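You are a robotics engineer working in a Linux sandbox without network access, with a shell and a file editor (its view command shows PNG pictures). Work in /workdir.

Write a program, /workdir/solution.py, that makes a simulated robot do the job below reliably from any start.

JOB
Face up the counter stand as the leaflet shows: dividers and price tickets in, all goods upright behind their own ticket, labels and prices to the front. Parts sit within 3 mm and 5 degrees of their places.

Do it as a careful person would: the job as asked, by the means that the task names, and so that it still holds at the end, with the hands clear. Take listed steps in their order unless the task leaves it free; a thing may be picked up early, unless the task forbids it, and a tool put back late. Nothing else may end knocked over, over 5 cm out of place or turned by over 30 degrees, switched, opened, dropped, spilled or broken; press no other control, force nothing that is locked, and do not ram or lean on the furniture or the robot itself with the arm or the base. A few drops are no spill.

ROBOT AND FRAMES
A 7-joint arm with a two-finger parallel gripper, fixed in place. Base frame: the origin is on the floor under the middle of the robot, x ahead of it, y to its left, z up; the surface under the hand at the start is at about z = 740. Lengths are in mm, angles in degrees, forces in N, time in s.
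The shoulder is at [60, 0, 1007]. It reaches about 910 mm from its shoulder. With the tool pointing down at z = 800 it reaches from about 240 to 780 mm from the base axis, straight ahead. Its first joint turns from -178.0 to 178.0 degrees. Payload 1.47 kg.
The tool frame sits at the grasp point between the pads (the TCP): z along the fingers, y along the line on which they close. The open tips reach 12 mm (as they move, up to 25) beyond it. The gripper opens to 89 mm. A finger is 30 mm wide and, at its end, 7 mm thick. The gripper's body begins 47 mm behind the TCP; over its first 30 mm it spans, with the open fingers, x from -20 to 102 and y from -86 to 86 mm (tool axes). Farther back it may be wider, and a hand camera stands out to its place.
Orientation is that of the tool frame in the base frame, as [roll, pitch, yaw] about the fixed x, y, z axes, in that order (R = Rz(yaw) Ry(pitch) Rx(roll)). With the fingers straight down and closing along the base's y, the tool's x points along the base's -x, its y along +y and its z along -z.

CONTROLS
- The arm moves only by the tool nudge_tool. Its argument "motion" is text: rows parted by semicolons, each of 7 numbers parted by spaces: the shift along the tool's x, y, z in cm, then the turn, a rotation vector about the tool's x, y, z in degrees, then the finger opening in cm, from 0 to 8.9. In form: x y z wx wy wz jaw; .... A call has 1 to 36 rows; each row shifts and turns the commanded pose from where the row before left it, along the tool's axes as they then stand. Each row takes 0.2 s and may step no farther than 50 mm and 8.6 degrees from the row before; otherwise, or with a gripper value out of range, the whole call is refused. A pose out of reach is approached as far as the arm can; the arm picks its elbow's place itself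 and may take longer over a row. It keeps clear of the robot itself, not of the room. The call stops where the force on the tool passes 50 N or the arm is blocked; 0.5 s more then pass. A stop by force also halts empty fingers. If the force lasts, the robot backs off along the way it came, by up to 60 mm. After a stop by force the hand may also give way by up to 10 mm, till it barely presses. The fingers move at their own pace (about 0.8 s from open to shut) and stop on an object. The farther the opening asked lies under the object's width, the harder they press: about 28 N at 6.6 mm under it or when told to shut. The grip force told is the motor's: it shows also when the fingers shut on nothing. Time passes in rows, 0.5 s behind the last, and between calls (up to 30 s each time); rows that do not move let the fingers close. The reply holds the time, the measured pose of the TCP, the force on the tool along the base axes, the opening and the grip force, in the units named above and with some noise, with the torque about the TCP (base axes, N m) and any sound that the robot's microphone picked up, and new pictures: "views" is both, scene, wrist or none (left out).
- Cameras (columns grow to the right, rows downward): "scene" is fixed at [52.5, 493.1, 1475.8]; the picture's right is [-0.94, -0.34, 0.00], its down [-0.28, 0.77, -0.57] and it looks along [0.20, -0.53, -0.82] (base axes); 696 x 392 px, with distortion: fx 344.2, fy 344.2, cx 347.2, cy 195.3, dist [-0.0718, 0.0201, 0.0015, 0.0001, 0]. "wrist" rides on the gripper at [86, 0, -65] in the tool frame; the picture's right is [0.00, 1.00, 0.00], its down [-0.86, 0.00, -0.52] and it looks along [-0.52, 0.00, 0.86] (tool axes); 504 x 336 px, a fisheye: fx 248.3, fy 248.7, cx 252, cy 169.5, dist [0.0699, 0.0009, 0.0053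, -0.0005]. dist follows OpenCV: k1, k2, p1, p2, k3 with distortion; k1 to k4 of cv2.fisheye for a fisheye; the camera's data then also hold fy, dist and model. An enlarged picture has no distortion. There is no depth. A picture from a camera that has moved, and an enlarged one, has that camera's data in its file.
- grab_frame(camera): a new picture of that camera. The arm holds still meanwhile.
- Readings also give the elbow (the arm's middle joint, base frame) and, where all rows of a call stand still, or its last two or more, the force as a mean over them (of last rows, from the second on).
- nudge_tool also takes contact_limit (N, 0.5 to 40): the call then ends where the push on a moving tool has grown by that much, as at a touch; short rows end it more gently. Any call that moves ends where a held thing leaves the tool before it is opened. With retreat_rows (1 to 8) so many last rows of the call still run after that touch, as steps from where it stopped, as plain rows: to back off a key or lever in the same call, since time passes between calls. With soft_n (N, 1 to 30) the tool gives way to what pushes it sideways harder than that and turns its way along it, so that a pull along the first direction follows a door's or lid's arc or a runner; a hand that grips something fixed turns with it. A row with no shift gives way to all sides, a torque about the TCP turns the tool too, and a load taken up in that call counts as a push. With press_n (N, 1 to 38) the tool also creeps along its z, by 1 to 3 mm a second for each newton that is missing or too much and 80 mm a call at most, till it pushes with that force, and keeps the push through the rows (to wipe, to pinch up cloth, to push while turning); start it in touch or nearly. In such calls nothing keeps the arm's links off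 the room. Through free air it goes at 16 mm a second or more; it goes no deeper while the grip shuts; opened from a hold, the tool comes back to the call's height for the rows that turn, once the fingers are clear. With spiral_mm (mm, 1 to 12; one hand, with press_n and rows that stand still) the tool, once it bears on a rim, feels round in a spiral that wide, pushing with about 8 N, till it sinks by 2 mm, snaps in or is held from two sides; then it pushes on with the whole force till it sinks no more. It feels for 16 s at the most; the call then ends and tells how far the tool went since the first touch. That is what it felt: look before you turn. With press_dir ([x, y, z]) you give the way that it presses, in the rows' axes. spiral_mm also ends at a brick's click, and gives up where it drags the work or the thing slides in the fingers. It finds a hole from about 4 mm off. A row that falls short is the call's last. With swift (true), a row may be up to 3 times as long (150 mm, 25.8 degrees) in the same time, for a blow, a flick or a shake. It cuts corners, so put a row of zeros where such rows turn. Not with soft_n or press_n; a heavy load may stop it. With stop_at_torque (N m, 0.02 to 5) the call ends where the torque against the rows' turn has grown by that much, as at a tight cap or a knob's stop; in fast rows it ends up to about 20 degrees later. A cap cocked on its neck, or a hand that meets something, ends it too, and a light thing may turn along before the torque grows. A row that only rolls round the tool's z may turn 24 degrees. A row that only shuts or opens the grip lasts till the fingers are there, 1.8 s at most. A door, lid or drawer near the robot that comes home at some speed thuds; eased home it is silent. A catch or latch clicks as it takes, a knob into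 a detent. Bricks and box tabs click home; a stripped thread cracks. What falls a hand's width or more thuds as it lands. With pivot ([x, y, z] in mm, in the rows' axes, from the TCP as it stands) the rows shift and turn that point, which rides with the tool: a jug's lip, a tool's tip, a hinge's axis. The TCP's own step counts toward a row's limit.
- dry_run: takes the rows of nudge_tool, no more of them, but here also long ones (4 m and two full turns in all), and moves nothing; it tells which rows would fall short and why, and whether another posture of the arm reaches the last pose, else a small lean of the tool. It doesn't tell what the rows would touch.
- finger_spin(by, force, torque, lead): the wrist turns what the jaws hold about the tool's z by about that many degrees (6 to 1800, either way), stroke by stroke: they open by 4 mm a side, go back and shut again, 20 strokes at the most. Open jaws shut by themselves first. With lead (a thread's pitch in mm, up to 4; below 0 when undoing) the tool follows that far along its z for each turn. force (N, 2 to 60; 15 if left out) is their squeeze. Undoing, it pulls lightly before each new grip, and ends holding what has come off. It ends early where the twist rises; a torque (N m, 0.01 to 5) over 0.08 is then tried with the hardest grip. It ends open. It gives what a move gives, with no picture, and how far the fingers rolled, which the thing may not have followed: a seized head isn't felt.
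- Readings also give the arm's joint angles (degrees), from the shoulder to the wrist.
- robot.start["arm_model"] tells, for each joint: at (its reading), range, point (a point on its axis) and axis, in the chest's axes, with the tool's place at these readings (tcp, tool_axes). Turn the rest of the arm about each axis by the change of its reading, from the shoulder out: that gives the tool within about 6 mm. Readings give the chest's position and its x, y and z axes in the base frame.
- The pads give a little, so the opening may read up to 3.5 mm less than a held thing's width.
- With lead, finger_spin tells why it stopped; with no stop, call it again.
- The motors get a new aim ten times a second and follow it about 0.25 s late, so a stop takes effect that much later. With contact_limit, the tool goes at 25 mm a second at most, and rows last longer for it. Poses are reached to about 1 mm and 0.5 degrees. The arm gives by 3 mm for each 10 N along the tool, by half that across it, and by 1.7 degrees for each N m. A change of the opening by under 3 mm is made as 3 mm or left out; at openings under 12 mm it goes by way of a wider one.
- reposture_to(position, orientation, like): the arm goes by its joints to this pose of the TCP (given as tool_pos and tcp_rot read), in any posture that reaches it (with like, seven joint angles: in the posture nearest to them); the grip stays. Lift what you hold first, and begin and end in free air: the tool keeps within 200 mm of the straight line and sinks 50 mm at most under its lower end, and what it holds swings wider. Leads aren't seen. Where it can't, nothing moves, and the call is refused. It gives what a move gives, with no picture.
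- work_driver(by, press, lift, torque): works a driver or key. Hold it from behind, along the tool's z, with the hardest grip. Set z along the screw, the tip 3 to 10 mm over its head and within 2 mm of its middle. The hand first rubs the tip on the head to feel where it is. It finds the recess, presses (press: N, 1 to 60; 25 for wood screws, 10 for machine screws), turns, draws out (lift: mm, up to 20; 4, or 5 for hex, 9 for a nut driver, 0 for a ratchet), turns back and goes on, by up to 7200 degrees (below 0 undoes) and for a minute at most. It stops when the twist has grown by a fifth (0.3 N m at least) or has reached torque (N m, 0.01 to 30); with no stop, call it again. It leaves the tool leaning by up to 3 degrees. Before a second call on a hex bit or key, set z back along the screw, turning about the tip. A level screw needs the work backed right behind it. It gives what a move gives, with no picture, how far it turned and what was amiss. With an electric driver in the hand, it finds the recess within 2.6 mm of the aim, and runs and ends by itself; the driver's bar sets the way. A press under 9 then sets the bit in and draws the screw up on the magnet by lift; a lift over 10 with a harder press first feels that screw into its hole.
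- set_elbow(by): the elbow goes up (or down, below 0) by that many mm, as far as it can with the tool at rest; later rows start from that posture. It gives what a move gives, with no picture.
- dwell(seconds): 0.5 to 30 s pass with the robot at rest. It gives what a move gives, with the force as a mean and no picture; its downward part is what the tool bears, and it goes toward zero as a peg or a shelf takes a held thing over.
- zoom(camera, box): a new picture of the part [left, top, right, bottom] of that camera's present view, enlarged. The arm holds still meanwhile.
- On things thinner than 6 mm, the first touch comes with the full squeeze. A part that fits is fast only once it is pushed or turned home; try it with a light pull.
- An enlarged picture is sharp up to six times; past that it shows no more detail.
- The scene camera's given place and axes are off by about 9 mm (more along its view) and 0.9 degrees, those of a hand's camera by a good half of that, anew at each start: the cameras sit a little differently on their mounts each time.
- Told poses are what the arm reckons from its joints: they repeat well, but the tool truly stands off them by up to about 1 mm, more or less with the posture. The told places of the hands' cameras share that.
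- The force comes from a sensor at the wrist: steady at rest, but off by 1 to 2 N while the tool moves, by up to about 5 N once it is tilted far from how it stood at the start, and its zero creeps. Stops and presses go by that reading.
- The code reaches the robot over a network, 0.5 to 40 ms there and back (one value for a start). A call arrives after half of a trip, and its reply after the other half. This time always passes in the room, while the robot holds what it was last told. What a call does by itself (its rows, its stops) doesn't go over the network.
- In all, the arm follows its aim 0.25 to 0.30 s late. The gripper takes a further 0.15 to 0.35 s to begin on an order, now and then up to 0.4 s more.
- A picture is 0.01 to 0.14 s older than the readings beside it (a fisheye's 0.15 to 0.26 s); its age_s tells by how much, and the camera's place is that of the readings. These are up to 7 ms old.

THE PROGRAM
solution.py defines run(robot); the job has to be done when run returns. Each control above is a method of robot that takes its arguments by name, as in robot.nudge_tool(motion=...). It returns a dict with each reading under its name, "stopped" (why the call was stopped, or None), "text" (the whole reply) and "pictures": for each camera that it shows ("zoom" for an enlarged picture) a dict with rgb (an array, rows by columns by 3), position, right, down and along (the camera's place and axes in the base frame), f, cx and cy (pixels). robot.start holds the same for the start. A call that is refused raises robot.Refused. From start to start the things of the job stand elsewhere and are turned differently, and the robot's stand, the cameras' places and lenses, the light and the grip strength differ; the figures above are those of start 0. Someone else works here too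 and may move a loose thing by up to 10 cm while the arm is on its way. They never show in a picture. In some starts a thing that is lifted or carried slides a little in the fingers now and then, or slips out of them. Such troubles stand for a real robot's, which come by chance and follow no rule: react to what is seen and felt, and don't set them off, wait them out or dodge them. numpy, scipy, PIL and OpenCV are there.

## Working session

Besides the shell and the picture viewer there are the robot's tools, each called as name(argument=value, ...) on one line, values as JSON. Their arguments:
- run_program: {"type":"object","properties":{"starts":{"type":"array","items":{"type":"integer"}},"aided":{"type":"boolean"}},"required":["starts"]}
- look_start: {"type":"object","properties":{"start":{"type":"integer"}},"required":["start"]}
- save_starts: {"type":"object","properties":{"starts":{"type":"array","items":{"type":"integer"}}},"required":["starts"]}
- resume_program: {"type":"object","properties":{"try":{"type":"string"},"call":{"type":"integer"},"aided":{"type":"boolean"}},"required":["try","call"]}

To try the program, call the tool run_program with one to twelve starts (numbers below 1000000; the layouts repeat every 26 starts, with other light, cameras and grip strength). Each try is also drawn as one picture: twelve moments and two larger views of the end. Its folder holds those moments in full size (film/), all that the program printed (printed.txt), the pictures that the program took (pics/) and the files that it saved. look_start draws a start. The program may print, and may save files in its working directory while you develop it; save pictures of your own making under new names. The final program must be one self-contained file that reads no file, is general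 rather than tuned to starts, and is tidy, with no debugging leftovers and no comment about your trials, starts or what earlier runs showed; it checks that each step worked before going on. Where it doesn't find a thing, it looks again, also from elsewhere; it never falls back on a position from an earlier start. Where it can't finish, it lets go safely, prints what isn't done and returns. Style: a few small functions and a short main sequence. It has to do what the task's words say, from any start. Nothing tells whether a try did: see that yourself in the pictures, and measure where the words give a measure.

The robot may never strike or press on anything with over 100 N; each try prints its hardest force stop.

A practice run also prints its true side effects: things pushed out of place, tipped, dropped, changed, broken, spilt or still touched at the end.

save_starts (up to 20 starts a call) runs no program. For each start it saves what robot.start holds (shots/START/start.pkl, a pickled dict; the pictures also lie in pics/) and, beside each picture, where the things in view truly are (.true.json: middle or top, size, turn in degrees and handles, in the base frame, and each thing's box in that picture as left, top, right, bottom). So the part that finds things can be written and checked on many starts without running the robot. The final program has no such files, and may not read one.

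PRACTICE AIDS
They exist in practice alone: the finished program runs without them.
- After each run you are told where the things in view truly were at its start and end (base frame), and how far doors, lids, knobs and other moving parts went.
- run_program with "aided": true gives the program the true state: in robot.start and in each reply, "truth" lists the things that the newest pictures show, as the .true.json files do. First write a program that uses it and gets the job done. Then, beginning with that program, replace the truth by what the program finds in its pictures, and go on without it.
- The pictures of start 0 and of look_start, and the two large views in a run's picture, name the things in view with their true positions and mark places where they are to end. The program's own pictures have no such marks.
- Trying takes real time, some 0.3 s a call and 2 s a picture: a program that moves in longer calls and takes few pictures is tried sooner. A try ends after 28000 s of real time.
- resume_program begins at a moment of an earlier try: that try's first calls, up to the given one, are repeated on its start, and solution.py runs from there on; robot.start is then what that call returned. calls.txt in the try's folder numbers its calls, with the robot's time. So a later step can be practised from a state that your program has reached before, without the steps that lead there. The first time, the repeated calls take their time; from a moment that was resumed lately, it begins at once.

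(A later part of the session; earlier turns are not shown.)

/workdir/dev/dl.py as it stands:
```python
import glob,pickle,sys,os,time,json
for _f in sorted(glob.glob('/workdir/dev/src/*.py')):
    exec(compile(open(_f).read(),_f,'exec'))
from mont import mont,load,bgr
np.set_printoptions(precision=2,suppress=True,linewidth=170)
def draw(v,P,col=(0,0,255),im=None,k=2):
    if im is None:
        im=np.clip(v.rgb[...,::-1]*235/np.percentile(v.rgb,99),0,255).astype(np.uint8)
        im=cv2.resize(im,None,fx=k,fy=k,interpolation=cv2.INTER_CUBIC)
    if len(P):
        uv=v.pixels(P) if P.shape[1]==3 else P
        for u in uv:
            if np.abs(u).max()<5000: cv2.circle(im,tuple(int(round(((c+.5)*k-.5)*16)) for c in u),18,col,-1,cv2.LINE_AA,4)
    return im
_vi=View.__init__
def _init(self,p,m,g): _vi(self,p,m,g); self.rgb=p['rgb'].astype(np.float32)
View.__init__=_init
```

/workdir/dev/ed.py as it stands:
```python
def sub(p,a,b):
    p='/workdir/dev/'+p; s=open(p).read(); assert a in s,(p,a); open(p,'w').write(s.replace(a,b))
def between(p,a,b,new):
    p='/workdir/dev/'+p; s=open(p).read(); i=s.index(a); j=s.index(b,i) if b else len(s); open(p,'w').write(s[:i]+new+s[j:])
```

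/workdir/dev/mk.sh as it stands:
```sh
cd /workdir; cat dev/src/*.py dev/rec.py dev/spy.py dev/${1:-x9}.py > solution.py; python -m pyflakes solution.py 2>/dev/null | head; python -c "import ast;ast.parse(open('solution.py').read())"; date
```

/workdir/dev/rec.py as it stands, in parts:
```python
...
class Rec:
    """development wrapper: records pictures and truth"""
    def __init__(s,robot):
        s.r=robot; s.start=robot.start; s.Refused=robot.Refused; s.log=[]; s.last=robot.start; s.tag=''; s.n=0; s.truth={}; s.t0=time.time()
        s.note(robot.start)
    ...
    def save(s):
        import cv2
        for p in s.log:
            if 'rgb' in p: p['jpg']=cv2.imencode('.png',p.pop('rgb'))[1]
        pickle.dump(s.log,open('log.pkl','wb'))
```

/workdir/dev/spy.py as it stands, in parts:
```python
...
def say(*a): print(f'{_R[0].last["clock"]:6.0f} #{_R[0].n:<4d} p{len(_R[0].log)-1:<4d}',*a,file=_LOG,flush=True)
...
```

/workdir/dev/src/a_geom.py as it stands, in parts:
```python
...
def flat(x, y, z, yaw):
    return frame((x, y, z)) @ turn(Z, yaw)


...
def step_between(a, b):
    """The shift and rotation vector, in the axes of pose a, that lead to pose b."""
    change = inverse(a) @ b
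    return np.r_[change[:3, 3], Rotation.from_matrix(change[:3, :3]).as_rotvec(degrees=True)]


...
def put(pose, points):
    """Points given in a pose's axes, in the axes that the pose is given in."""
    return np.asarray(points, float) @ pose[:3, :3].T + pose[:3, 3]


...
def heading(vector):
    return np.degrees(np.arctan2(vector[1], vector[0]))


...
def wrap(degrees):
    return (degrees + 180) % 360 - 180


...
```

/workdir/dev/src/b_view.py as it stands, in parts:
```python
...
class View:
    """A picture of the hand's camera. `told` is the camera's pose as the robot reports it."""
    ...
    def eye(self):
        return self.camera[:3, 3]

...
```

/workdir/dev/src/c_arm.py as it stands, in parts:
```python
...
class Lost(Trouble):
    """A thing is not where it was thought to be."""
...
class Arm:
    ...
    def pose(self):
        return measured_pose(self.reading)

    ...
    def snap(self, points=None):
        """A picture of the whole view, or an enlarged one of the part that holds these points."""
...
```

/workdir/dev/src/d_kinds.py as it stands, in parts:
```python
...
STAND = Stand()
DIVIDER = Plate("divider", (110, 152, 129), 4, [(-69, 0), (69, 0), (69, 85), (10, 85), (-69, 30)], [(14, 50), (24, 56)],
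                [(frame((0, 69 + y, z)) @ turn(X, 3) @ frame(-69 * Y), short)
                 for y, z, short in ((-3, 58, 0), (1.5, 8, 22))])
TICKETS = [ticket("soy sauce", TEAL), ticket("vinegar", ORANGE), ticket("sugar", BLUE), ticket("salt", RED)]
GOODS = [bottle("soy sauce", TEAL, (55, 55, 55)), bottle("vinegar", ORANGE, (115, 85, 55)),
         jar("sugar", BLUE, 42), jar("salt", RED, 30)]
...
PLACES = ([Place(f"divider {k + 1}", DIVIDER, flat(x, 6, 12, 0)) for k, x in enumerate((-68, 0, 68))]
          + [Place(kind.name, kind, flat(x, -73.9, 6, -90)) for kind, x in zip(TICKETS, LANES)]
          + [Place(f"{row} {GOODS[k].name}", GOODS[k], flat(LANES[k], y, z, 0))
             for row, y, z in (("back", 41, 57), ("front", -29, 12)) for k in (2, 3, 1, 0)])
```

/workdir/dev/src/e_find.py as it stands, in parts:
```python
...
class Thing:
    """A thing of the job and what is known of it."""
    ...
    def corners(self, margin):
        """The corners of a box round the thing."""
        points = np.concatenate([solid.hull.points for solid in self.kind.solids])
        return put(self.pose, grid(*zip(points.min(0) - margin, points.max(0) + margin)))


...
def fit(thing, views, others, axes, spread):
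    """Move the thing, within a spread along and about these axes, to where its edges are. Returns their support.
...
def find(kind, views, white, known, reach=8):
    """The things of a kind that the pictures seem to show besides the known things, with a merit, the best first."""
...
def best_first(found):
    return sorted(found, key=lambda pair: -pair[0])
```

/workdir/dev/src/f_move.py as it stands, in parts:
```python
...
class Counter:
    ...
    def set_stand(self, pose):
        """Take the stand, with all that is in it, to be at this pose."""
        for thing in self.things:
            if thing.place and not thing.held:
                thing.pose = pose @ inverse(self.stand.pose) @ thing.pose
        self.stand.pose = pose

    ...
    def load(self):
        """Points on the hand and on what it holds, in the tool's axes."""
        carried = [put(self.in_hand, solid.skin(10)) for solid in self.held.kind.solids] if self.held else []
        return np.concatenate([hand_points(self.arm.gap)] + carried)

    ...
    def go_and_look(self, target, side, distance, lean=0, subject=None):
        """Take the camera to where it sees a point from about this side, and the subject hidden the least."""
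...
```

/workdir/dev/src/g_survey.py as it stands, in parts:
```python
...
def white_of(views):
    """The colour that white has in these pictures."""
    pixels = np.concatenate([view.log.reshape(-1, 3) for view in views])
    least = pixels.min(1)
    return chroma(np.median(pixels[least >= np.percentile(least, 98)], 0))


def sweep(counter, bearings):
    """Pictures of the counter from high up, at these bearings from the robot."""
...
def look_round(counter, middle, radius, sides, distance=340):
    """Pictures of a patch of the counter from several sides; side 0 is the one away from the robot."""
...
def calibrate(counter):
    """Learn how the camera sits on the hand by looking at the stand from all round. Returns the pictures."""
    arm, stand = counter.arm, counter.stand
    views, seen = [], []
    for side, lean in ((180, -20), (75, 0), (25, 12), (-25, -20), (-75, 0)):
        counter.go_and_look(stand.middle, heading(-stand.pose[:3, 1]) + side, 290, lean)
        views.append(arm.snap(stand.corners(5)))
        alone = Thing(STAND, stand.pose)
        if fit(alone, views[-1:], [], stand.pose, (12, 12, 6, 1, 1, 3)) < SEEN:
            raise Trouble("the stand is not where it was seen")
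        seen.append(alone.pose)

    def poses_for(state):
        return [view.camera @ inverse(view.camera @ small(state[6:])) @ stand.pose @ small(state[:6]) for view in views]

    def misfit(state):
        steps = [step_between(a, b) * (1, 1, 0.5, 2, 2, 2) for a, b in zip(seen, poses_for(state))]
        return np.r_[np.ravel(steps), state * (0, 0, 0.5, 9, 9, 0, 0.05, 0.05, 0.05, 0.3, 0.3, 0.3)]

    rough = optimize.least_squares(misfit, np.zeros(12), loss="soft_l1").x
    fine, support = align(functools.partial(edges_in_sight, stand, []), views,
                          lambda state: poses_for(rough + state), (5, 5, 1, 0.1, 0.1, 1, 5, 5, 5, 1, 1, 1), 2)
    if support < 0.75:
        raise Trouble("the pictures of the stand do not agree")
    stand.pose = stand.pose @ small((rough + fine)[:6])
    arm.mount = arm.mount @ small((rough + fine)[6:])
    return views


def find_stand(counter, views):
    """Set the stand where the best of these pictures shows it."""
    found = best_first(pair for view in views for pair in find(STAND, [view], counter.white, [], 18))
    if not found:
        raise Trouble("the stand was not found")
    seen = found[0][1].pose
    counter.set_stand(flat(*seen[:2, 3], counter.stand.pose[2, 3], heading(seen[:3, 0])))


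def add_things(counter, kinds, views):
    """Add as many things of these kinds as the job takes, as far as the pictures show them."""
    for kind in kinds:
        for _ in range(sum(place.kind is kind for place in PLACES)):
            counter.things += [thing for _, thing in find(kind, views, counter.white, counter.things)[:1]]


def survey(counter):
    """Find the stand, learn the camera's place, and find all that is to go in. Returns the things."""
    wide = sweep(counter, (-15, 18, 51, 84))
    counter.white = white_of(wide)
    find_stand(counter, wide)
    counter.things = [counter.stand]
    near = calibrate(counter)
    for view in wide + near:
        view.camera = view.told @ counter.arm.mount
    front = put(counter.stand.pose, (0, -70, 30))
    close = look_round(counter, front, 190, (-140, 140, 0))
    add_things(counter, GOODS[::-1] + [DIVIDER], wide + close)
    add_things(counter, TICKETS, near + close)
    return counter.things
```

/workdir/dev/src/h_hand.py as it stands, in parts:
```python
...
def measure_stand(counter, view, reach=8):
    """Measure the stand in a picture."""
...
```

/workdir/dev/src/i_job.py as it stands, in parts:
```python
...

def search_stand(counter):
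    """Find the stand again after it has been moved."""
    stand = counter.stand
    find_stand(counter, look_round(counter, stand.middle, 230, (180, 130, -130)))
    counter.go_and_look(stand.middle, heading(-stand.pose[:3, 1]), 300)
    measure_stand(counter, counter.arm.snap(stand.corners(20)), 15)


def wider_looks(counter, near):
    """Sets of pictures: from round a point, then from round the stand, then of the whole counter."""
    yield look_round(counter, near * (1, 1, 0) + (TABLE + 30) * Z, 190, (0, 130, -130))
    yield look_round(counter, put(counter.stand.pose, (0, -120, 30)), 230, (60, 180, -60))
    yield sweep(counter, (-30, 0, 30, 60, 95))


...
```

run_program(starts=[104,105,107,112])

```text
start 104: the program ran to its end; ended at 155 s after 99 calls; force stops 0; side effects: none; picture: runs/031_start104/film.png
truly, at the start (base frame, mm): counter stand middle [510.0, 126.0, 802.0], turned -88.0 degrees; lane divider middle [291.0, 218.0, 787.0], turned 4.0 degrees; lane divider middle [327.0, 221.0, 787.0], turned 4.0 degrees; lane divider middle [363.0, 224.0, 787.0], turned 4.0 degrees; soy sauce price ticket middle [372.0, 32.0, 764.0], turned -86.0 degrees; small soy sauce bottle middle [370.0, 450.0, 767.0], turned 0.0 degrees; small soy sauce bottle middle [470.0, -175.0, 819.0], turned 80.0 degrees; vinegar price ticket middle [306.0, 101.0, 764.0], turned -86.0 degrees; small vinegar bottle middle [470.0, 455.0, 819.0], turned -165.0 degrees; small vinegar bottle middle [370.0, -170.0, 767.0], turned -180.0 degrees; sugar price ticket middle [312.0, 27.0, 764.0], turned -86.0 degrees; small sugar jar middle [470.0, 371.0, 795.0], turned -30.0 degrees; small sugar jar middle [470.0, -91.0, 795.0], turned 130.0 degrees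; salt price ticket middle [366.0, 106.0, 764.0], turned -86.0 degrees; small salt jar middle [470.0, 539.0, 795.0], turned 40.0 degrees; small salt jar middle [496.0, -262.0, 795.0], turned -86.0 degrees
truly, at the end (base frame, mm): counter stand middle [510.0, 126.0, 802.0], turned -88.0 degrees; lane divider middle [291.0, 218.0, 787.0], turned 4.0 degrees; lane divider middle [327.0, 221.0, 787.0], turned 4.0 degrees; lane divider middle [363.0, 224.0, 787.0], turned 4.0 degrees; soy sauce price ticket middle [372.0, 32.0, 764.0], turned -86.0 degrees; small soy sauce bottle middle [370.0, 450.0, 767.0], turned 0.0 degrees; small soy sauce bottle middle [470.0, -175.0, 819.0], turned 80.0 degrees; vinegar price ticket middle [306.0, 101.0, 764.0], turned -86.0 degrees; small vinegar bottle middle [470.0, 455.0, 819.0], turned -165.0 degrees; small vinegar bottle middle [370.0, -170.0, 767.0], turned -180.0 degrees; sugar price ticket middle [312.0, 27.0, 764.0], turned -86.0 degrees; small sugar jar middle [470.0, 371.0, 795.0], turned -30.0 degrees; small sugar jar middle [470.0, -91.0, 795.0], turned 130.0 degrees; salt price ticket middle [366.0, 106.0, 764.0], turned -86.0 degrees; small salt jar middle [470.0, 539.0, 795.0], turned 40.0 degrees; small salt jar middle [496.0, -262.0, 795.0], turned -86.0 degrees
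the stand is not where it was seen
the stand is not where it was seen
counter, place)
    ~~~~^^^^^^^^^^^^^^^^
  File "solution.py", line 1421, in fill
    inspect(counter, thing)
    ~~~~~~~^^^^^^^^^^^^^^^^
  File "solution.py", line 1517, in g
    try: r=f(*a,**k)
           ~^^^^^^^^
  File "solution.py", line 1190, in inspect
    if measure(counter, thing, view, 8):
       ~~~~~~~^^^^^^^^^^^^^^^^^^^^^^^^^
  File "solution.py", line 1521, in g
    after(r,*a); return r
    ~~~~~^^^^^^
  File "solution.py", line 1533, in <lambda>
    _wrap('measure',lambda r,c,th,*a:(say('  measure',th.kind.name,r,_s(),'faced'*th.faced,_vs(th)),_note(th)))
                                                                                           ~~~^^^^
  File "solution.py", line 1506, in _vs
    T=[t for t in getattr(_R[0],'tr',[]) if all(x in t['name'] for x in th.kind.name.split())]
                  ~~~~~~~^^^^^^^^^^^^^^^
TypeError: 'function' object is not iterable

start 105: the program ran to its end; ended at 94 s after 51 calls; force stops 0; side effects: none; picture: runs/031_start105/film.png
truly, at the start (base frame, mm): counter stand middle [340.0, 484.0, 802.0], turned -53.0 degrees; lane divider middle [123.0, 368.0, 787.0], turned 47.0 degrees; lane divider middle [148.0, 394.0, 787.0], turned 47.0 degrees; lane divider middle [173.0, 420.0, 787.0], turned 47.0 degrees; soy sauce price ticket middle [308.0, 284.0, 764.0], turned -43.0 degrees; small soy sauce bottle middle [14.0, 580.0, 767.0], turned 45.0 degrees; small soy sauce bottle middle [527.0, 209.0, 819.0], turned 125.0 degrees; vinegar price ticket middle [213.0, 291.0, 764.0], turned -43.0 degrees; small vinegar bottle middle [81.0, 654.0, 819.0], turned -120.0 degrees; small vinegar bottle middle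 [453.0, 141.0, 767.0], turned -135.0 degrees; sugar price ticket middle [267.0, 240.0, 764.0], turned -43.0 degrees; small sugar jar middle [126.0, 590.0, 795.0], turned 91.0 degrees; small sugar jar middle [467.0, 268.0, 795.0], turned 175.0 degrees; salt price ticket middle [254.0, 335.0, 764.0], turned -43.0 degrees; small salt jar middle [22.0, 713.0, 795.0], turned 85.0 degrees; small salt jar middle [586.0, 149.0, 795.0], turned -100.0 degrees
truly, at the end (base frame, mm): counter stand middle [340.0, 484.0, 802.0], turned -53.0 degrees; lane divider middle [123.0, 368.0, 787.0], turned 47.0 degrees; lane divider middle [148.0, 394.0, 787.0], turned 47.0 degrees; lane divider middle [173.0, 420.0, 787.0], turned 47.0 degrees; soy sauce price ticket middle [308.0, 284.0, 764.0], turned -43.0 degrees; small soy sauce bottle middle [14.0, 580.0, 767.0], turned 45.0 degrees; small soy sauce bottle middle [527.0, 209.0, 819.0], turned 125.0 degrees; vinegar price ticket middle [213.0, 291.0, 764.0], turned -43.0 degrees; small vinegar bottle middle [81.0, 654.0, 819.0], turned -120.0 degrees; small vinegar bottle middle [453.0, 141.0, 767.0], turned -135.0 degrees; sugar price ticket middle [267.0, 240.0, 764.0], turned -43.0 degrees; small sugar jar middle [126.0, 590.0, 795.0], turned 91.0 degrees; small sugar jar middle [467.0, 268.0, 795.0], turned 175.0 degrees; salt price ticket middle [254.0, 335.0, 764.0], turned -43.0 degrees; small salt jar middle [22.0, 713.0, 795.0], turned 85.0 degrees; small salt jar middle [586.0, 149.0, 795.0], turned -100.0 degrees
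counter, place)
    ~~~~^^^^^^^^^^^^^^^^
  File "solution.py", line 1421, in fill
    inspect(counter, thing)
    ~~~~~~~^^^^^^^^^^^^^^^^
  File "solution.py", line 1517, in g
    try: r=f(*a,**k)
           ~^^^^^^^^
  File "solution.py", line 1190, in inspect
    if measure(counter, thing, view, 8):
       ~~~~~~~^^^^^^^^^^^^^^^^^^^^^^^^^
  File "solution.py", line 1521, in g
    after(r,*a); return r
    ~~~~~^^^^^^
  File "solution.py", line 1533, in <lambda>
    _wrap('measure',lambda r,c,th,*a:(say('  measure',th.kind.name,r,_s(),'faced'*th.faced,_vs(th)),_note(th)))
                                                                                           ~~~^^^^
  File "solution.py", line 1506, in _vs
    T=[t for t in getattr(_R[0],'tr',[]) if all(x in t['name'] for x in th.kind.name.split())]
                  ~~~~~~~^^^^^^^^^^^^^^^
TypeError: 'function' object is not iterable

start 107: the program ran to its end; ended at 96 s after 52 calls; force stops 0; side effects: none; picture: runs/031_start107/film.png
truly, at the start (base frame, mm): counter stand middle [317.0, 503.0, 802.0], turned -40.0 degrees; lane divider middle [94.0, 413.0, 787.0], turned 42.0 degrees; lane divider middle [121.0, 437.0, 787.0], turned 42.0 degrees; lane divider middle [148.0, 461.0, 787.0], turned 42.0 degrees; soy sauce price ticket middle [272.0, 314.0, 764.0], turned -48.0 degrees; small soy sauce bottle middle [-21.0, 615.0, 767.0], turned 45.0 degrees; small soy sauce bottle middle [491.0, 244.0, 819.0], turned 125.0 degrees; vinegar price ticket middle [178.0, 329.0, 764.0], turned -48.0 degrees; small vinegar bottle middle [46.0, 689.0, 819.0], turned -120.0 degrees; small vinegar bottle middle [417.0, 177.0, 767.0], turned -135.0 degrees; sugar price ticket middle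 [227.0, 274.0, 764.0], turned -48.0 degrees; small sugar jar middle [105.0, 630.0, 795.0], turned 15.0 degrees; small sugar jar middle [432.0, 303.0, 795.0], turned 175.0 degrees; salt price ticket middle [222.0, 369.0, 764.0], turned -48.0 degrees; small salt jar middle [-13.0, 749.0, 795.0], turned 85.0 degrees; small salt jar middle [551.0, 185.0, 795.0], turned -100.0 degrees
truly, at the end (base frame, mm): counter stand middle [317.0, 503.0, 802.0], turned -40.0 degrees; lane divider middle [94.0, 413.0, 787.0], turned 42.0 degrees; lane divider middle [121.0, 437.0, 787.0], turned 42.0 degrees; lane divider middle [148.0, 461.0, 787.0], turned 42.0 degrees; soy sauce price ticket middle [272.0, 314.0, 764.0], turned -48.0 degrees; small soy sauce bottle middle [-21.0, 615.0, 767.0], turned 45.0 degrees; small soy sauce bottle middle [491.0, 244.0, 819.0], turned 125.0 degrees; vinegar price ticket middle [178.0, 329.0, 764.0], turned -48.0 degrees; small vinegar bottle middle [46.0, 689.0, 819.0], turned -120.0 degrees; small vinegar bottle middle [417.0, 177.0, 767.0], turned -135.0 degrees; sugar price ticket middle [227.0, 274.0, 764.0], turned -48.0 degrees; small sugar jar middle [105.0, 630.0, 795.0], turned 15.0 degrees; small sugar jar middle [432.0, 303.0, 795.0], turned 175.0 degrees; salt price ticket middle [222.0, 369.0, 764.0], turned -48.0 degrees; small salt jar middle [-13.0, 749.0, 795.0], turned 85.0 degrees; small salt jar middle [551.0, 185.0, 795.0], turned -100.0 degrees
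counter, place)
    ~~~~^^^^^^^^^^^^^^^^
  File "solution.py", line 1421, in fill
    inspect(counter, thing)
    ~~~~~~~^^^^^^^^^^^^^^^^
  File "solution.py", line 1517, in g
    try: r=f(*a,**k)
           ~^^^^^^^^
  File "solution.py", line 1190, in inspect
    if measure(counter, thing, view, 8):
       ~~~~~~~^^^^^^^^^^^^^^^^^^^^^^^^^
  File "solution.py", line 1521, in g
    after(r,*a); return r
    ~~~~~^^^^^^
  File "solution.py", line 1533, in <lambda>
    _wrap('measure',lambda r,c,th,*a:(say('  measure',th.kind.name,r,_s(),'faced'*th.faced,_vs(th)),_note(th)))
                                                                                           ~~~^^^^
  File "solution.py", line 1506, in _vs
    T=[t for t in getattr(_R[0],'tr',[]) if all(x in t['name'] for x in th.kind.name.split())]
                  ~~~~~~~^^^^^^^^^^^^^^^
TypeError: 'function' object is not iterable

start 112: the program ran to its end; ended at 96 s after 51 calls; force stops 0; side effects: none; picture: runs/031_start112/film.png
truly, at the start (base frame, mm): counter stand middle [516.0, 193.0, 802.0], turned -85.0 degrees; lane divider middle [299.0, 267.0, 787.0], turned -2.0 degrees; lane divider middle [335.0, 265.0, 787.0], turned -2.0 degrees; lane divider middle [371.0, 264.0, 787.0], turned -2.0 degrees; soy sauce price ticket middle [359.0, 73.0, 764.0], turned -92.0 degrees; small soy sauce bottle middle [370.0, 500.0, 767.0], turned 0.0 degrees; small soy sauce bottle middle [473.0, -143.0, 819.0], turned 68.0 degrees; vinegar price ticket middle [301.0, 148.0, 764.0], turned -92.0 degrees; small vinegar bottle middle [470.0, 505.0, 819.0], turned -165.0 degrees; small vinegar bottle middle [370.0, -120.0, 767.0], turned -180.0 degrees; sugar price ticket middle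 [299.0, 74.0, 764.0], turned -92.0 degrees; small sugar jar middle [470.0, 421.0, 795.0], turned -30.0 degrees; small sugar jar middle [470.0, -41.0, 795.0], turned 130.0 degrees; salt price ticket middle [361.0, 147.0, 764.0], turned -92.0 degrees; small salt jar middle [470.0, 589.0, 795.0], turned 40.0 degrees; small salt jar middle [461.0, -282.0, 791.0], turned -147.0 degrees
truly, at the end (base frame, mm): counter stand middle [516.0, 193.0, 802.0], turned -85.0 degrees; lane divider middle [299.0, 267.0, 787.0], turned -2.0 degrees; lane divider middle [335.0, 265.0, 787.0], turned -2.0 degrees; lane divider middle [371.0, 264.0, 787.0], turned -2.0 degrees; soy sauce price ticket middle [359.0, 73.0, 764.0], turned -92.0 degrees; small soy sauce bottle middle [370.0, 500.0, 767.0], turned 0.0 degrees; small soy sauce bottle middle [473.0, -143.0, 819.0], turned 68.0 degrees; vinegar price ticket middle [301.0, 148.0, 764.0], turned -92.0 degrees; small vinegar bottle middle [470.0, 505.0, 819.0], turned -165.0 degrees; small vinegar bottle middle [370.0, -120.0, 767.0], turned -180.0 degrees; sugar price ticket middle [299.0, 74.0, 764.0], turned -92.0 degrees; small sugar jar middle [470.0, 421.0, 795.0], turned -30.0 degrees; small sugar jar middle [470.0, -41.0, 795.0], turned 130.0 degrees; salt price ticket middle [361.0, 147.0, 764.0], turned -92.0 degrees; small salt jar middle [470.0, 589.0, 795.0], turned 40.0 degrees; small salt jar middle [461.0, -282.0, 791.0], turned -147.0 degrees
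counter, place)
    ~~~~^^^^^^^^^^^^^^^^
  File "solution.py", line 1421, in fill
    inspect(counter, thing)
    ~~~~~~~^^^^^^^^^^^^^^^^
  File "solution.py", line 1517, in g
    try: r=f(*a,**k)
           ~^^^^^^^^
  File "solution.py", line 1190, in inspect
    if measure(counter, thing, view, 8):
       ~~~~~~~^^^^^^^^^^^^^^^^^^^^^^^^^
  File "solution.py", line 1521, in g
    after(r,*a); return r
    ~~~~~^^^^^^
  File "solution.py", line 1533, in <lambda>
    _wrap('measure',lambda r,c,th,*a:(say('  measure',th.kind.name,r,_s(),'faced'*th.faced,_vs(th)),_note(th)))
                                                                                           ~~~^^^^
  File "solution.py", line 1506, in _vs
    T=[t for t in getattr(_R[0],'tr',[]) if all(x in t['name'] for x in th.kind.name.split())]
                  ~~~~~~~^^^^^^^^^^^^^^^
TypeError: 'function' object is not iterable
```

```bash
cd /workdir/dev; sed -i "s/s.truth={}; s.t0/s.truth={}; s.tr=[]; s.t0/" rec.py; python - <<'E'
from dl import *
for s in (104,105,107,112):
    L=load(31,s); print(s,len(L), step_between(np.eye(4),L[0]['mount']).round(1))
    print('; '.join(f"{n} {put(p,{k.name:k for k in [STAND,DIVIDER]+TICKETS+GOODS}[n].middle).round().astype(int).tolist()} {heading(p[:3,0]):.0f}" for n,p in L[0]['survey']))
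E
cat ../runs/031_start104/log.txt | cut -c1-150
```

```text
104 29 [ 1.4 -5.7 -6.2  0.5  0.   0.4]
stand [510, 126, 795] -89; salt jar [495, -261, 794] 0; salt jar [470, 539, 795] -0; sugar jar [468, 371, 796] 0; sugar jar [467, -91, 794] 0; vinegar bottle [366, -169, 767] 91; vinegar bottle [470, 455, 818] 0; soy sauce bottle [469, -173, 817] -0; soy sauce bottle [370, 455, 766] -90; divider [292, 222, 785] 4; divider [327, 225, 785] 4; divider [363, 227, 785] 4; soy sauce ticket [370, 33, 764] 4; vinegar ticket [306, 103, 764] -177; sugar ticket [311, 29, 764] 4; salt ticket [365, 107, 764] 4
105 15 [-2.7  4.1  1.3  0.3  0.2 -0.5]
stand [340, 485, 795] -53; salt jar [586, 152, 795] -0; salt jar [19, 713, 794] -0; sugar jar [123, 590, 795] 0; sugar jar [467, 271, 796] -0; vinegar bottle [78, 652, 820] 0; vinegar bottle [452, 142, 766] 133; soy sauce bottle [525, 211, 818] -0; soy sauce bottle [12, 579, 767] -45; divider [171, 421, 785] 47; divider [147, 395, 785] 47; divider [123, 368, 785] 47; soy sauce ticket [309, 285, 764] 48; vinegar ticket [214, 291, 764] -133; sugar ticket [268, 241, 764] -133; salt ticket [256, 337, 764] 47
107 15 [-2.6  2.1  0.9  0.3  0.5  0.2]
stand [317, 503, 795] -40; salt jar [551, 186, 795] 0; salt jar [-14, 751, 793] -0; sugar jar [432, 304, 795] 0; sugar jar [104, 630, 794] 0; vinegar bottle [417, 176, 766] 136; vinegar bottle [46, 689, 816] 0; soy sauce bottle [-23, 619, 767] 137; soy sauce bottle [490, 243, 819] -0; divider [93, 415, 785] 42; divider [146, 462, 785] 41; divider [120, 438, 785] 42; soy sauce ticket [271, 314, 764] 42; vinegar ticket [178, 329, 764] -139; sugar ticket [227, 274, 764] 41; salt ticket [222, 369, 764] 42
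112 15 [ 6.2 -4.6 -2.4 -0.2  0.2 -0.3]
stand [516, 194, 796] -84; salt jar [462, -280, 793] 0; salt jar [469, 592, 794] -0; sugar jar [469, 423, 795] -0; sugar jar [471, -40, 795] 0; vinegar bottle [469, 507, 820] 0; vinegar bottle [370, -119, 766] -88; soy sauce bottle [473, -141, 818] -0; soy sauce bottle [370, 504, 767] -89; divider [298, 269, 785] -1; divider [370, 267, 785] -2; divider [334, 268, 785] -2; soy sauce ticket [359, 74, 764] 179; vinegar ticket [301, 149, 764] 179; sugar ticket [299, 75, 764] -2; salt ticket [361, 147, 764] 178
    28 #24   p8    !! survey the stand is not where it was seen 0.09 0.88 0.22 0.29 0.26 0.17 0.14 0.10 0.87 0.18 0.14 0.08 0.54 0.06 0.46 1.00 0.22 0
    56 #48   p15   !! survey the stand is not where it was seen 0.09 0.88 0.19 0.29 0.14 0.16 0.06 0.11 0.86 0.09 0.87 0.20 0.21 0.19 0.42 0.99 0.41 0
   122 #96   p27   SURVEY 16
```

```bash
cd /workdir/dev; cat > t_cal2.py <<'E'
from dl import *
L=load(31,104); V=lambda i:View(L[i],np.eye(4),89)
true=flat(510,126,740,-88.5)
for w,ii in (((1,2,3,4),(5,6,7,8)),((9,10,11,12),(13,14,15)),((16,17,18,19),(20,21,22,23,24))):
    wide=[V(i) for i in w]; found=best_first(p for v in wide for p in find(STAND,[v],white_of(wide),[],18))
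    print([(round(m,2),step_between(true,t.pose).round().tolist()) for m,t in found])
    seen=found[0][1].pose; p=flat(*seen[:2,3],740,heading(seen[:3,0]))
    for i in ii:
        out=[]
        for sp in ((12,12,6,1,1,3),(20,20,10,1,1,4),(25,25,10,1,1,5)):
            a=Thing(STAND,p); s=fit(a,[V(i)],[],p,sp); out.append(f'{s:.2f} {step_between(true,a.pose).round().astype(int)}')
        print(i,L[i]['cam'],out)
E
python t_cal2.py
```

```text
[(np.float64(0.29), [3.0, -7.0, -8.0, -0.0, -0.0, 0.0]), (np.float64(0.14), [-5.0, 140.0, -3.0, 0.0, -0.0, -180.0]), (np.float64(0.11), [-5.0, -7.0, -6.0, -0.0, -0.0, 0.0]), (np.float64(0.11), [1.0, 11.0, -2.0, 0.0, 0.0, 0.0]), (np.float64(0.1), [-1.0, -8.0, -7.0, -0.0, 0.0, 0.0]), (np.float64(0.08), [69.0, -9.0, -4.0, 0.0, -0.0, 1.0])]
5 wrist ['0.94 [ 4 -7 -5  0  0  1]', '0.98 [ 5 -5 -6  0  0  0]', '0.97 [ 5 -5 -6  0  0  0]']
6 zoom ['0.93 [ -2 -10  -5  -1   0   0]', '0.92 [ -2 -10  -5  -1   0   0]', '0.92 [ -2 -10  -5  -1   0   0]']
7 zoom ['0.84 [-11   5  -1   0   0   0]', '0.84 [-11   5  -1   0   0   0]', '0.84 [-11   5  -1   0   0   0]']
8 zoom ['0.48 [-3  2  1  1  0  0]', '0.83 [-3 10  2  0  0  0]', '0.83 [-3 10  2  0  0  0]']
[(np.float64(0.22), [3.0, -7.0, -8.0, -0.0, -0.0, 0.0]), (np.float64(0.21), [3.0, -7.0, -8.0, -0.0, -0.0, 0.0]), (np.float64(0.11), [-5.0, -7.0, -6.0, -0.0, -0.0, 0.0]), (np.float64(0.09), [-14.0, 140.0, -3.0, 0.0, -0.0, -180.0]), (np.float64(0.08), [8.0, 139.0, -1.0, 0.0, -0.0, -180.0]), (np.float64(0.08), [-1.0, -8.0, -7.0, -0.0, -0.0, 0.0]), (np.float64(0.07), [-1.0, -8.0, -7.0, -0.0, -0.0, 0.0])]
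13 zoom ['0.91 [ -2 -10  -4  -1   0   0]', '0.91 [ -2 -10  -4  -1   0   0]', '0.91 [ -2 -10  -4  -1   0   0]']
14 zoom ['0.84 [-11   5  -1   0   0   0]', '0.84 [-11   5  -1   0   0   0]', '0.84 [-11   5  -1   0   0   0]']
15 zoom ['0.49 [-3  3  0  1 -1  0]', '0.83 [-3 10  2  0  0  0]', '0.83 [-3 10  2  0  0  0]']
[(np.float64(0.22), [2.0, -7.0, -8.0, -0.0, 0.0, 0.0]), (np.float64(0.21), [2.0, -7.0, -8.0, -0.0, 0.0, 0.0]), (np.float64(0.11), [-5.0, -7.0, -6.0, -0.0, -0.0, 0.0]), (np.float64(0.09), [-1.0, -8.0, -7.0, -0.0, -0.0, 0.0]), (np.float64(0.09), [-5.0, 128.0, -5.0, 0.0, -0.0, 178.0]), (np.float64(0.09), [-14.0, 140.0, -3.0, 0.0, -0.0, -180.0])]
20 zoom ['0.96 [-2 -9 -5 -1  0  0]', '0.96 [ -2 -10  -5  -1   0   0]', '0.96 [-2 -9 -5 -1  0  0]']
21 zoom ['0.84 [-11   4  -1   0   0   0]', '0.84 [-11   4  -1   0   0   0]', '0.84 [-11   4  -1   0   0   0]']
22 zoom ['0.50 [-3  3  0  1 -1  0]', '0.82 [-3 10  2  0  0  0]', '0.83 [-3 10  2  0  0  0]']
23 zoom ['0.90 [ 6  8 -5  0  0  0]', '0.89 [ 6  8 -5  0  0  0]', '0.89 [ 6  8 -5  0  0  0]']
24 zoom ['0.84 [11  1  0  0  0  0]', '0.84 [11  1  0  0  0  0]', '0.84 [11  1  0  0  0  0]']
```

```bash
cd /workdir/dev; ls ../runs/031_start105 ../runs/031_start105/film; ls ../runs/031_start105/pics | head -4; tail -3 ../runs/031_start105/calls.txt | cut -c1-200; python - <<'E'
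from ed import *
between('src/g_survey.py','def find_stand(','def add_things','''def find_stand(counter, views, check):
    """Set the stand where the pictures best show it and a check bears it out. Returns what the check returns."""
    last = counter.stand.pose
    for _, seen in best_first(pair for view in views for pair in find(STAND, [view], counter.white, [], 18))[:5]:
        counter.set_stand(flat(*seen.pose[:2, 3], last[2, 3], heading(seen.pose[:3, 0])))
        with contextlib.suppress(Trouble):
            return check(counter)
    counter.set_stand(last)
    raise Lost(counter.stand)


''')
sub('src/g_survey.py','''    find_stand(counter, wide)
    counter.things = [counter.stand]
    near = calibrate(counter)
''','''    counter.things = [counter.stand]
    near = find_stand(counter, wide, calibrate)
''')
sub('src/g_survey.py','(12, 12, 6, 1, 1, 3)','(24, 24, 10, 1, 1, 4)')
between('src/i_job.py','def search_stand(','def wider_looks','''def look_at_stand(counter):
    stand = counter.stand
    counter.go_and_look(stand.middle, heading(-stand.pose[:3, 1]), 300)
    measure_stand(counter, counter.arm.snap(stand.corners(20)), 15)


def search_stand(counter):
    """Find the stand again after it has been moved."""
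    try:
        find_stand(counter, look_round(counter, counter.stand.middle, 230, (180, 130, -130)), look_at_stand)
    except Lost:
        find_stand(counter, sweep(counter, (-30, 0, 30, 60, 95)), look_at_stand)


''')
E
python - <<'E'
import pickle
L=pickle.load(open('/workdir/runs/030_start32/log.pkl','rb'))
for t in L[-1]['truth']: print({k:v for k,v in t.items() if k!='box'})
E
```

```text
../runs/031_start105:
calls.txt
film
film.png
log.pkl
log.txt
pics
printed.txt
solution.py

../runs/031_start105/film:
00_0s.png
01_5s.png
02_11s.png
03_17s.png
04_23s.png
05_30s.png
06_43s.png
07_48s.png
08_54s.png
09_59s.png
10_93s.png
11_94s.png
000_scene.json
000_scene.png
000_wrist.json
000_wrist.png
49 93.4 s reposture_to
50 94.4 s nudge_tool
51 94.4 s zoom
{'name': 'counter stand', 'centre': [442.0, 511.0, 802.0], 'size': [280.0, 160.0, 125.0], 'yaw': -26.0, 'tilt': 0, 'foot_top_z': [740.0, 865.0]}
{'name': 'lane divider', 'centre': [506.0, 486.0, 794.0], 'size': [4.0, 138.0, 85.0], 'yaw': -26.0, 'tilt': 0, 'foot_top_z': [752.0, 837.0]}
{'name': 'lane divider', 'centre': [444.0, 516.0, 794.0], 'size': [4.0, 138.0, 85.0], 'yaw': -26.0, 'tilt': 0, 'foot_top_z': [752.0, 837.0]}
{'name': 'lane divider', 'centre': [384.0, 545.0, 794.0], 'size': [4.0, 138.0, 85.0], 'yaw': -26.0, 'tilt': 0, 'foot_top_z': [752.0, 837.0]}
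{'name': 'soy sauce price ticket', 'centre': [318.0, 490.0, 765.0], 'size': [52.0, 3.0, 38.0], 'yaw': -26.0, 'tilt': 0, 'foot_top_z': [746.0, 784.0]}
{'name': 'small soy sauce bottle', 'centre': [339.0, 529.0, 827.0], 'size': [46.0, 46.0, 150.0], 'yaw': -27.0, 'tilt': 0, 'foot_top_z': [752.0, 902.0]}
{'name': 'small soy sauce bottle', 'centre': [369.0, 594.0, 872.0], 'size': [46.0, 46.0, 150.0], 'yaw': -28.0, 'tilt': 0, 'foot_top_z': [797.0, 947.0]}
{'name': 'vinegar price ticket', 'centre': [379.0, 460.0, 765.0], 'size': [52.0, 3.0, 38.0], 'yaw': -26.0, 'tilt': 0, 'foot_top_z': [746.0, 784.0]}
{'name': 'small vinegar bottle', 'centre': [429.0, 562.0, 872.0], 'size': [46.0, 46.0, 150.0], 'yaw': -27.0, 'tilt': 0, 'foot_top_z': [797.0, 947.0]}
{'name': 'small vinegar bottle', 'centre': [399.0, 500.0, 827.0], 'size': [46.0, 46.0, 150.0], 'yaw': -26.0, 'tilt': 0, 'foot_top_z': [752.0, 902.0]}
{'name': 'sugar price ticket', 'centre': [440.0, 430.0, 765.0], 'size': [52.0, 3.0, 38.0], 'yaw': -26.0, 'tilt': 0, 'foot_top_z': [746.0, 784.0]}
{'name': 'small sugar jar', 'centre': [460.0, 470.0, 803.0], 'size': [51.0, 51.0, 102.0], 'yaw': -25.0, 'tilt': 0, 'foot_top_z': [752.0, 854.0]}
{'name': 'small sugar jar', 'centre': [491.0, 533.0, 848.0], 'size': [51.0, 51.0, 102.0], 'yaw': -26.0, 'tilt': 0, 'foot_top_z': [797.0, 899.0]}
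{'name': 'salt price ticket', 'centre': [501.0, 399.0, 765.0], 'size': [52.0, 3.0, 38.0], 'yaw': -27.0, 'tilt': 0, 'foot_top_z': [746.0, 784.0]}
{'name': 'small salt jar', 'centre': [521.0, 439.0, 803.0], 'size': [51.0, 51.0, 102.0], 'yaw': -26.0, 'tilt': 0, 'foot_top_z': [752.0, 854.0]}
{'name': 'small salt jar', 'centre': [552.0, 502.0, 848.0], 'size': [51.0, 51.0, 102.0], 'yaw': -26.0, 'tilt': 0, 'foot_top_z': [797.0, 899.0]}
```

```bash
cd /workdir/dev; cat > evf.py <<'E'
def _eval(T):
    S=next(t for t in T if 'stand' in t['name']); best=None
    for dy in np.arange(-.5,.51,.1):
        P=flat(*S['centre'][:2],740,S['yaw']+dy); rows=[]
        for pl in PLACES:
            C=np.concatenate([s.hull.points for s in pl.kind.solids]); g=put(P@pl.pose,(C.min(0)+C.max(0))/2)
            ts=[t for t in T if all(x in t['name'] for x in pl.kind.name.split())]
            if not ts: rows.append((999,0,pl.name)); continue
            t=min(ts,key=lambda t:np.linalg.norm(g-t['centre'])); rows.append((np.linalg.norm(g-t['centre']),max(abs(wrap(t['yaw']-S['yaw']-dy)),t.get('tilt',0)),pl.name))
        c=sum(min(r[0],4)**2 for r in rows)
        if best is None or c<best[0]: best=c,rows
    rows=best[1]
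    return f"EVAL worst {max(r[0] for r in rows):.1f} mm {max(r[1] for r in rows):.1f} deg; "+', '.join(f'{n} {d:.1f}/{a:.0f}' for d,a,n in rows if d>2.2 or a>3.5)
E
cat > xu.py <<'E'
_run=run
def run(robot):
    robot=Rec(robot); _R[0]=robot
    try:
        _run(robot)
        if robot.tr: print(_eval(robot.tr)); say(_eval(robot.tr))
    except Exception: print(traceback.format_exc()[-700:])
    robot.save()
E
sed -i 's#dev/spy.py dev#dev/spy.py dev/evf.py dev#' mk.sh; sh mk.sh xu
```

```text
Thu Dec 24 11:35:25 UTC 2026
```

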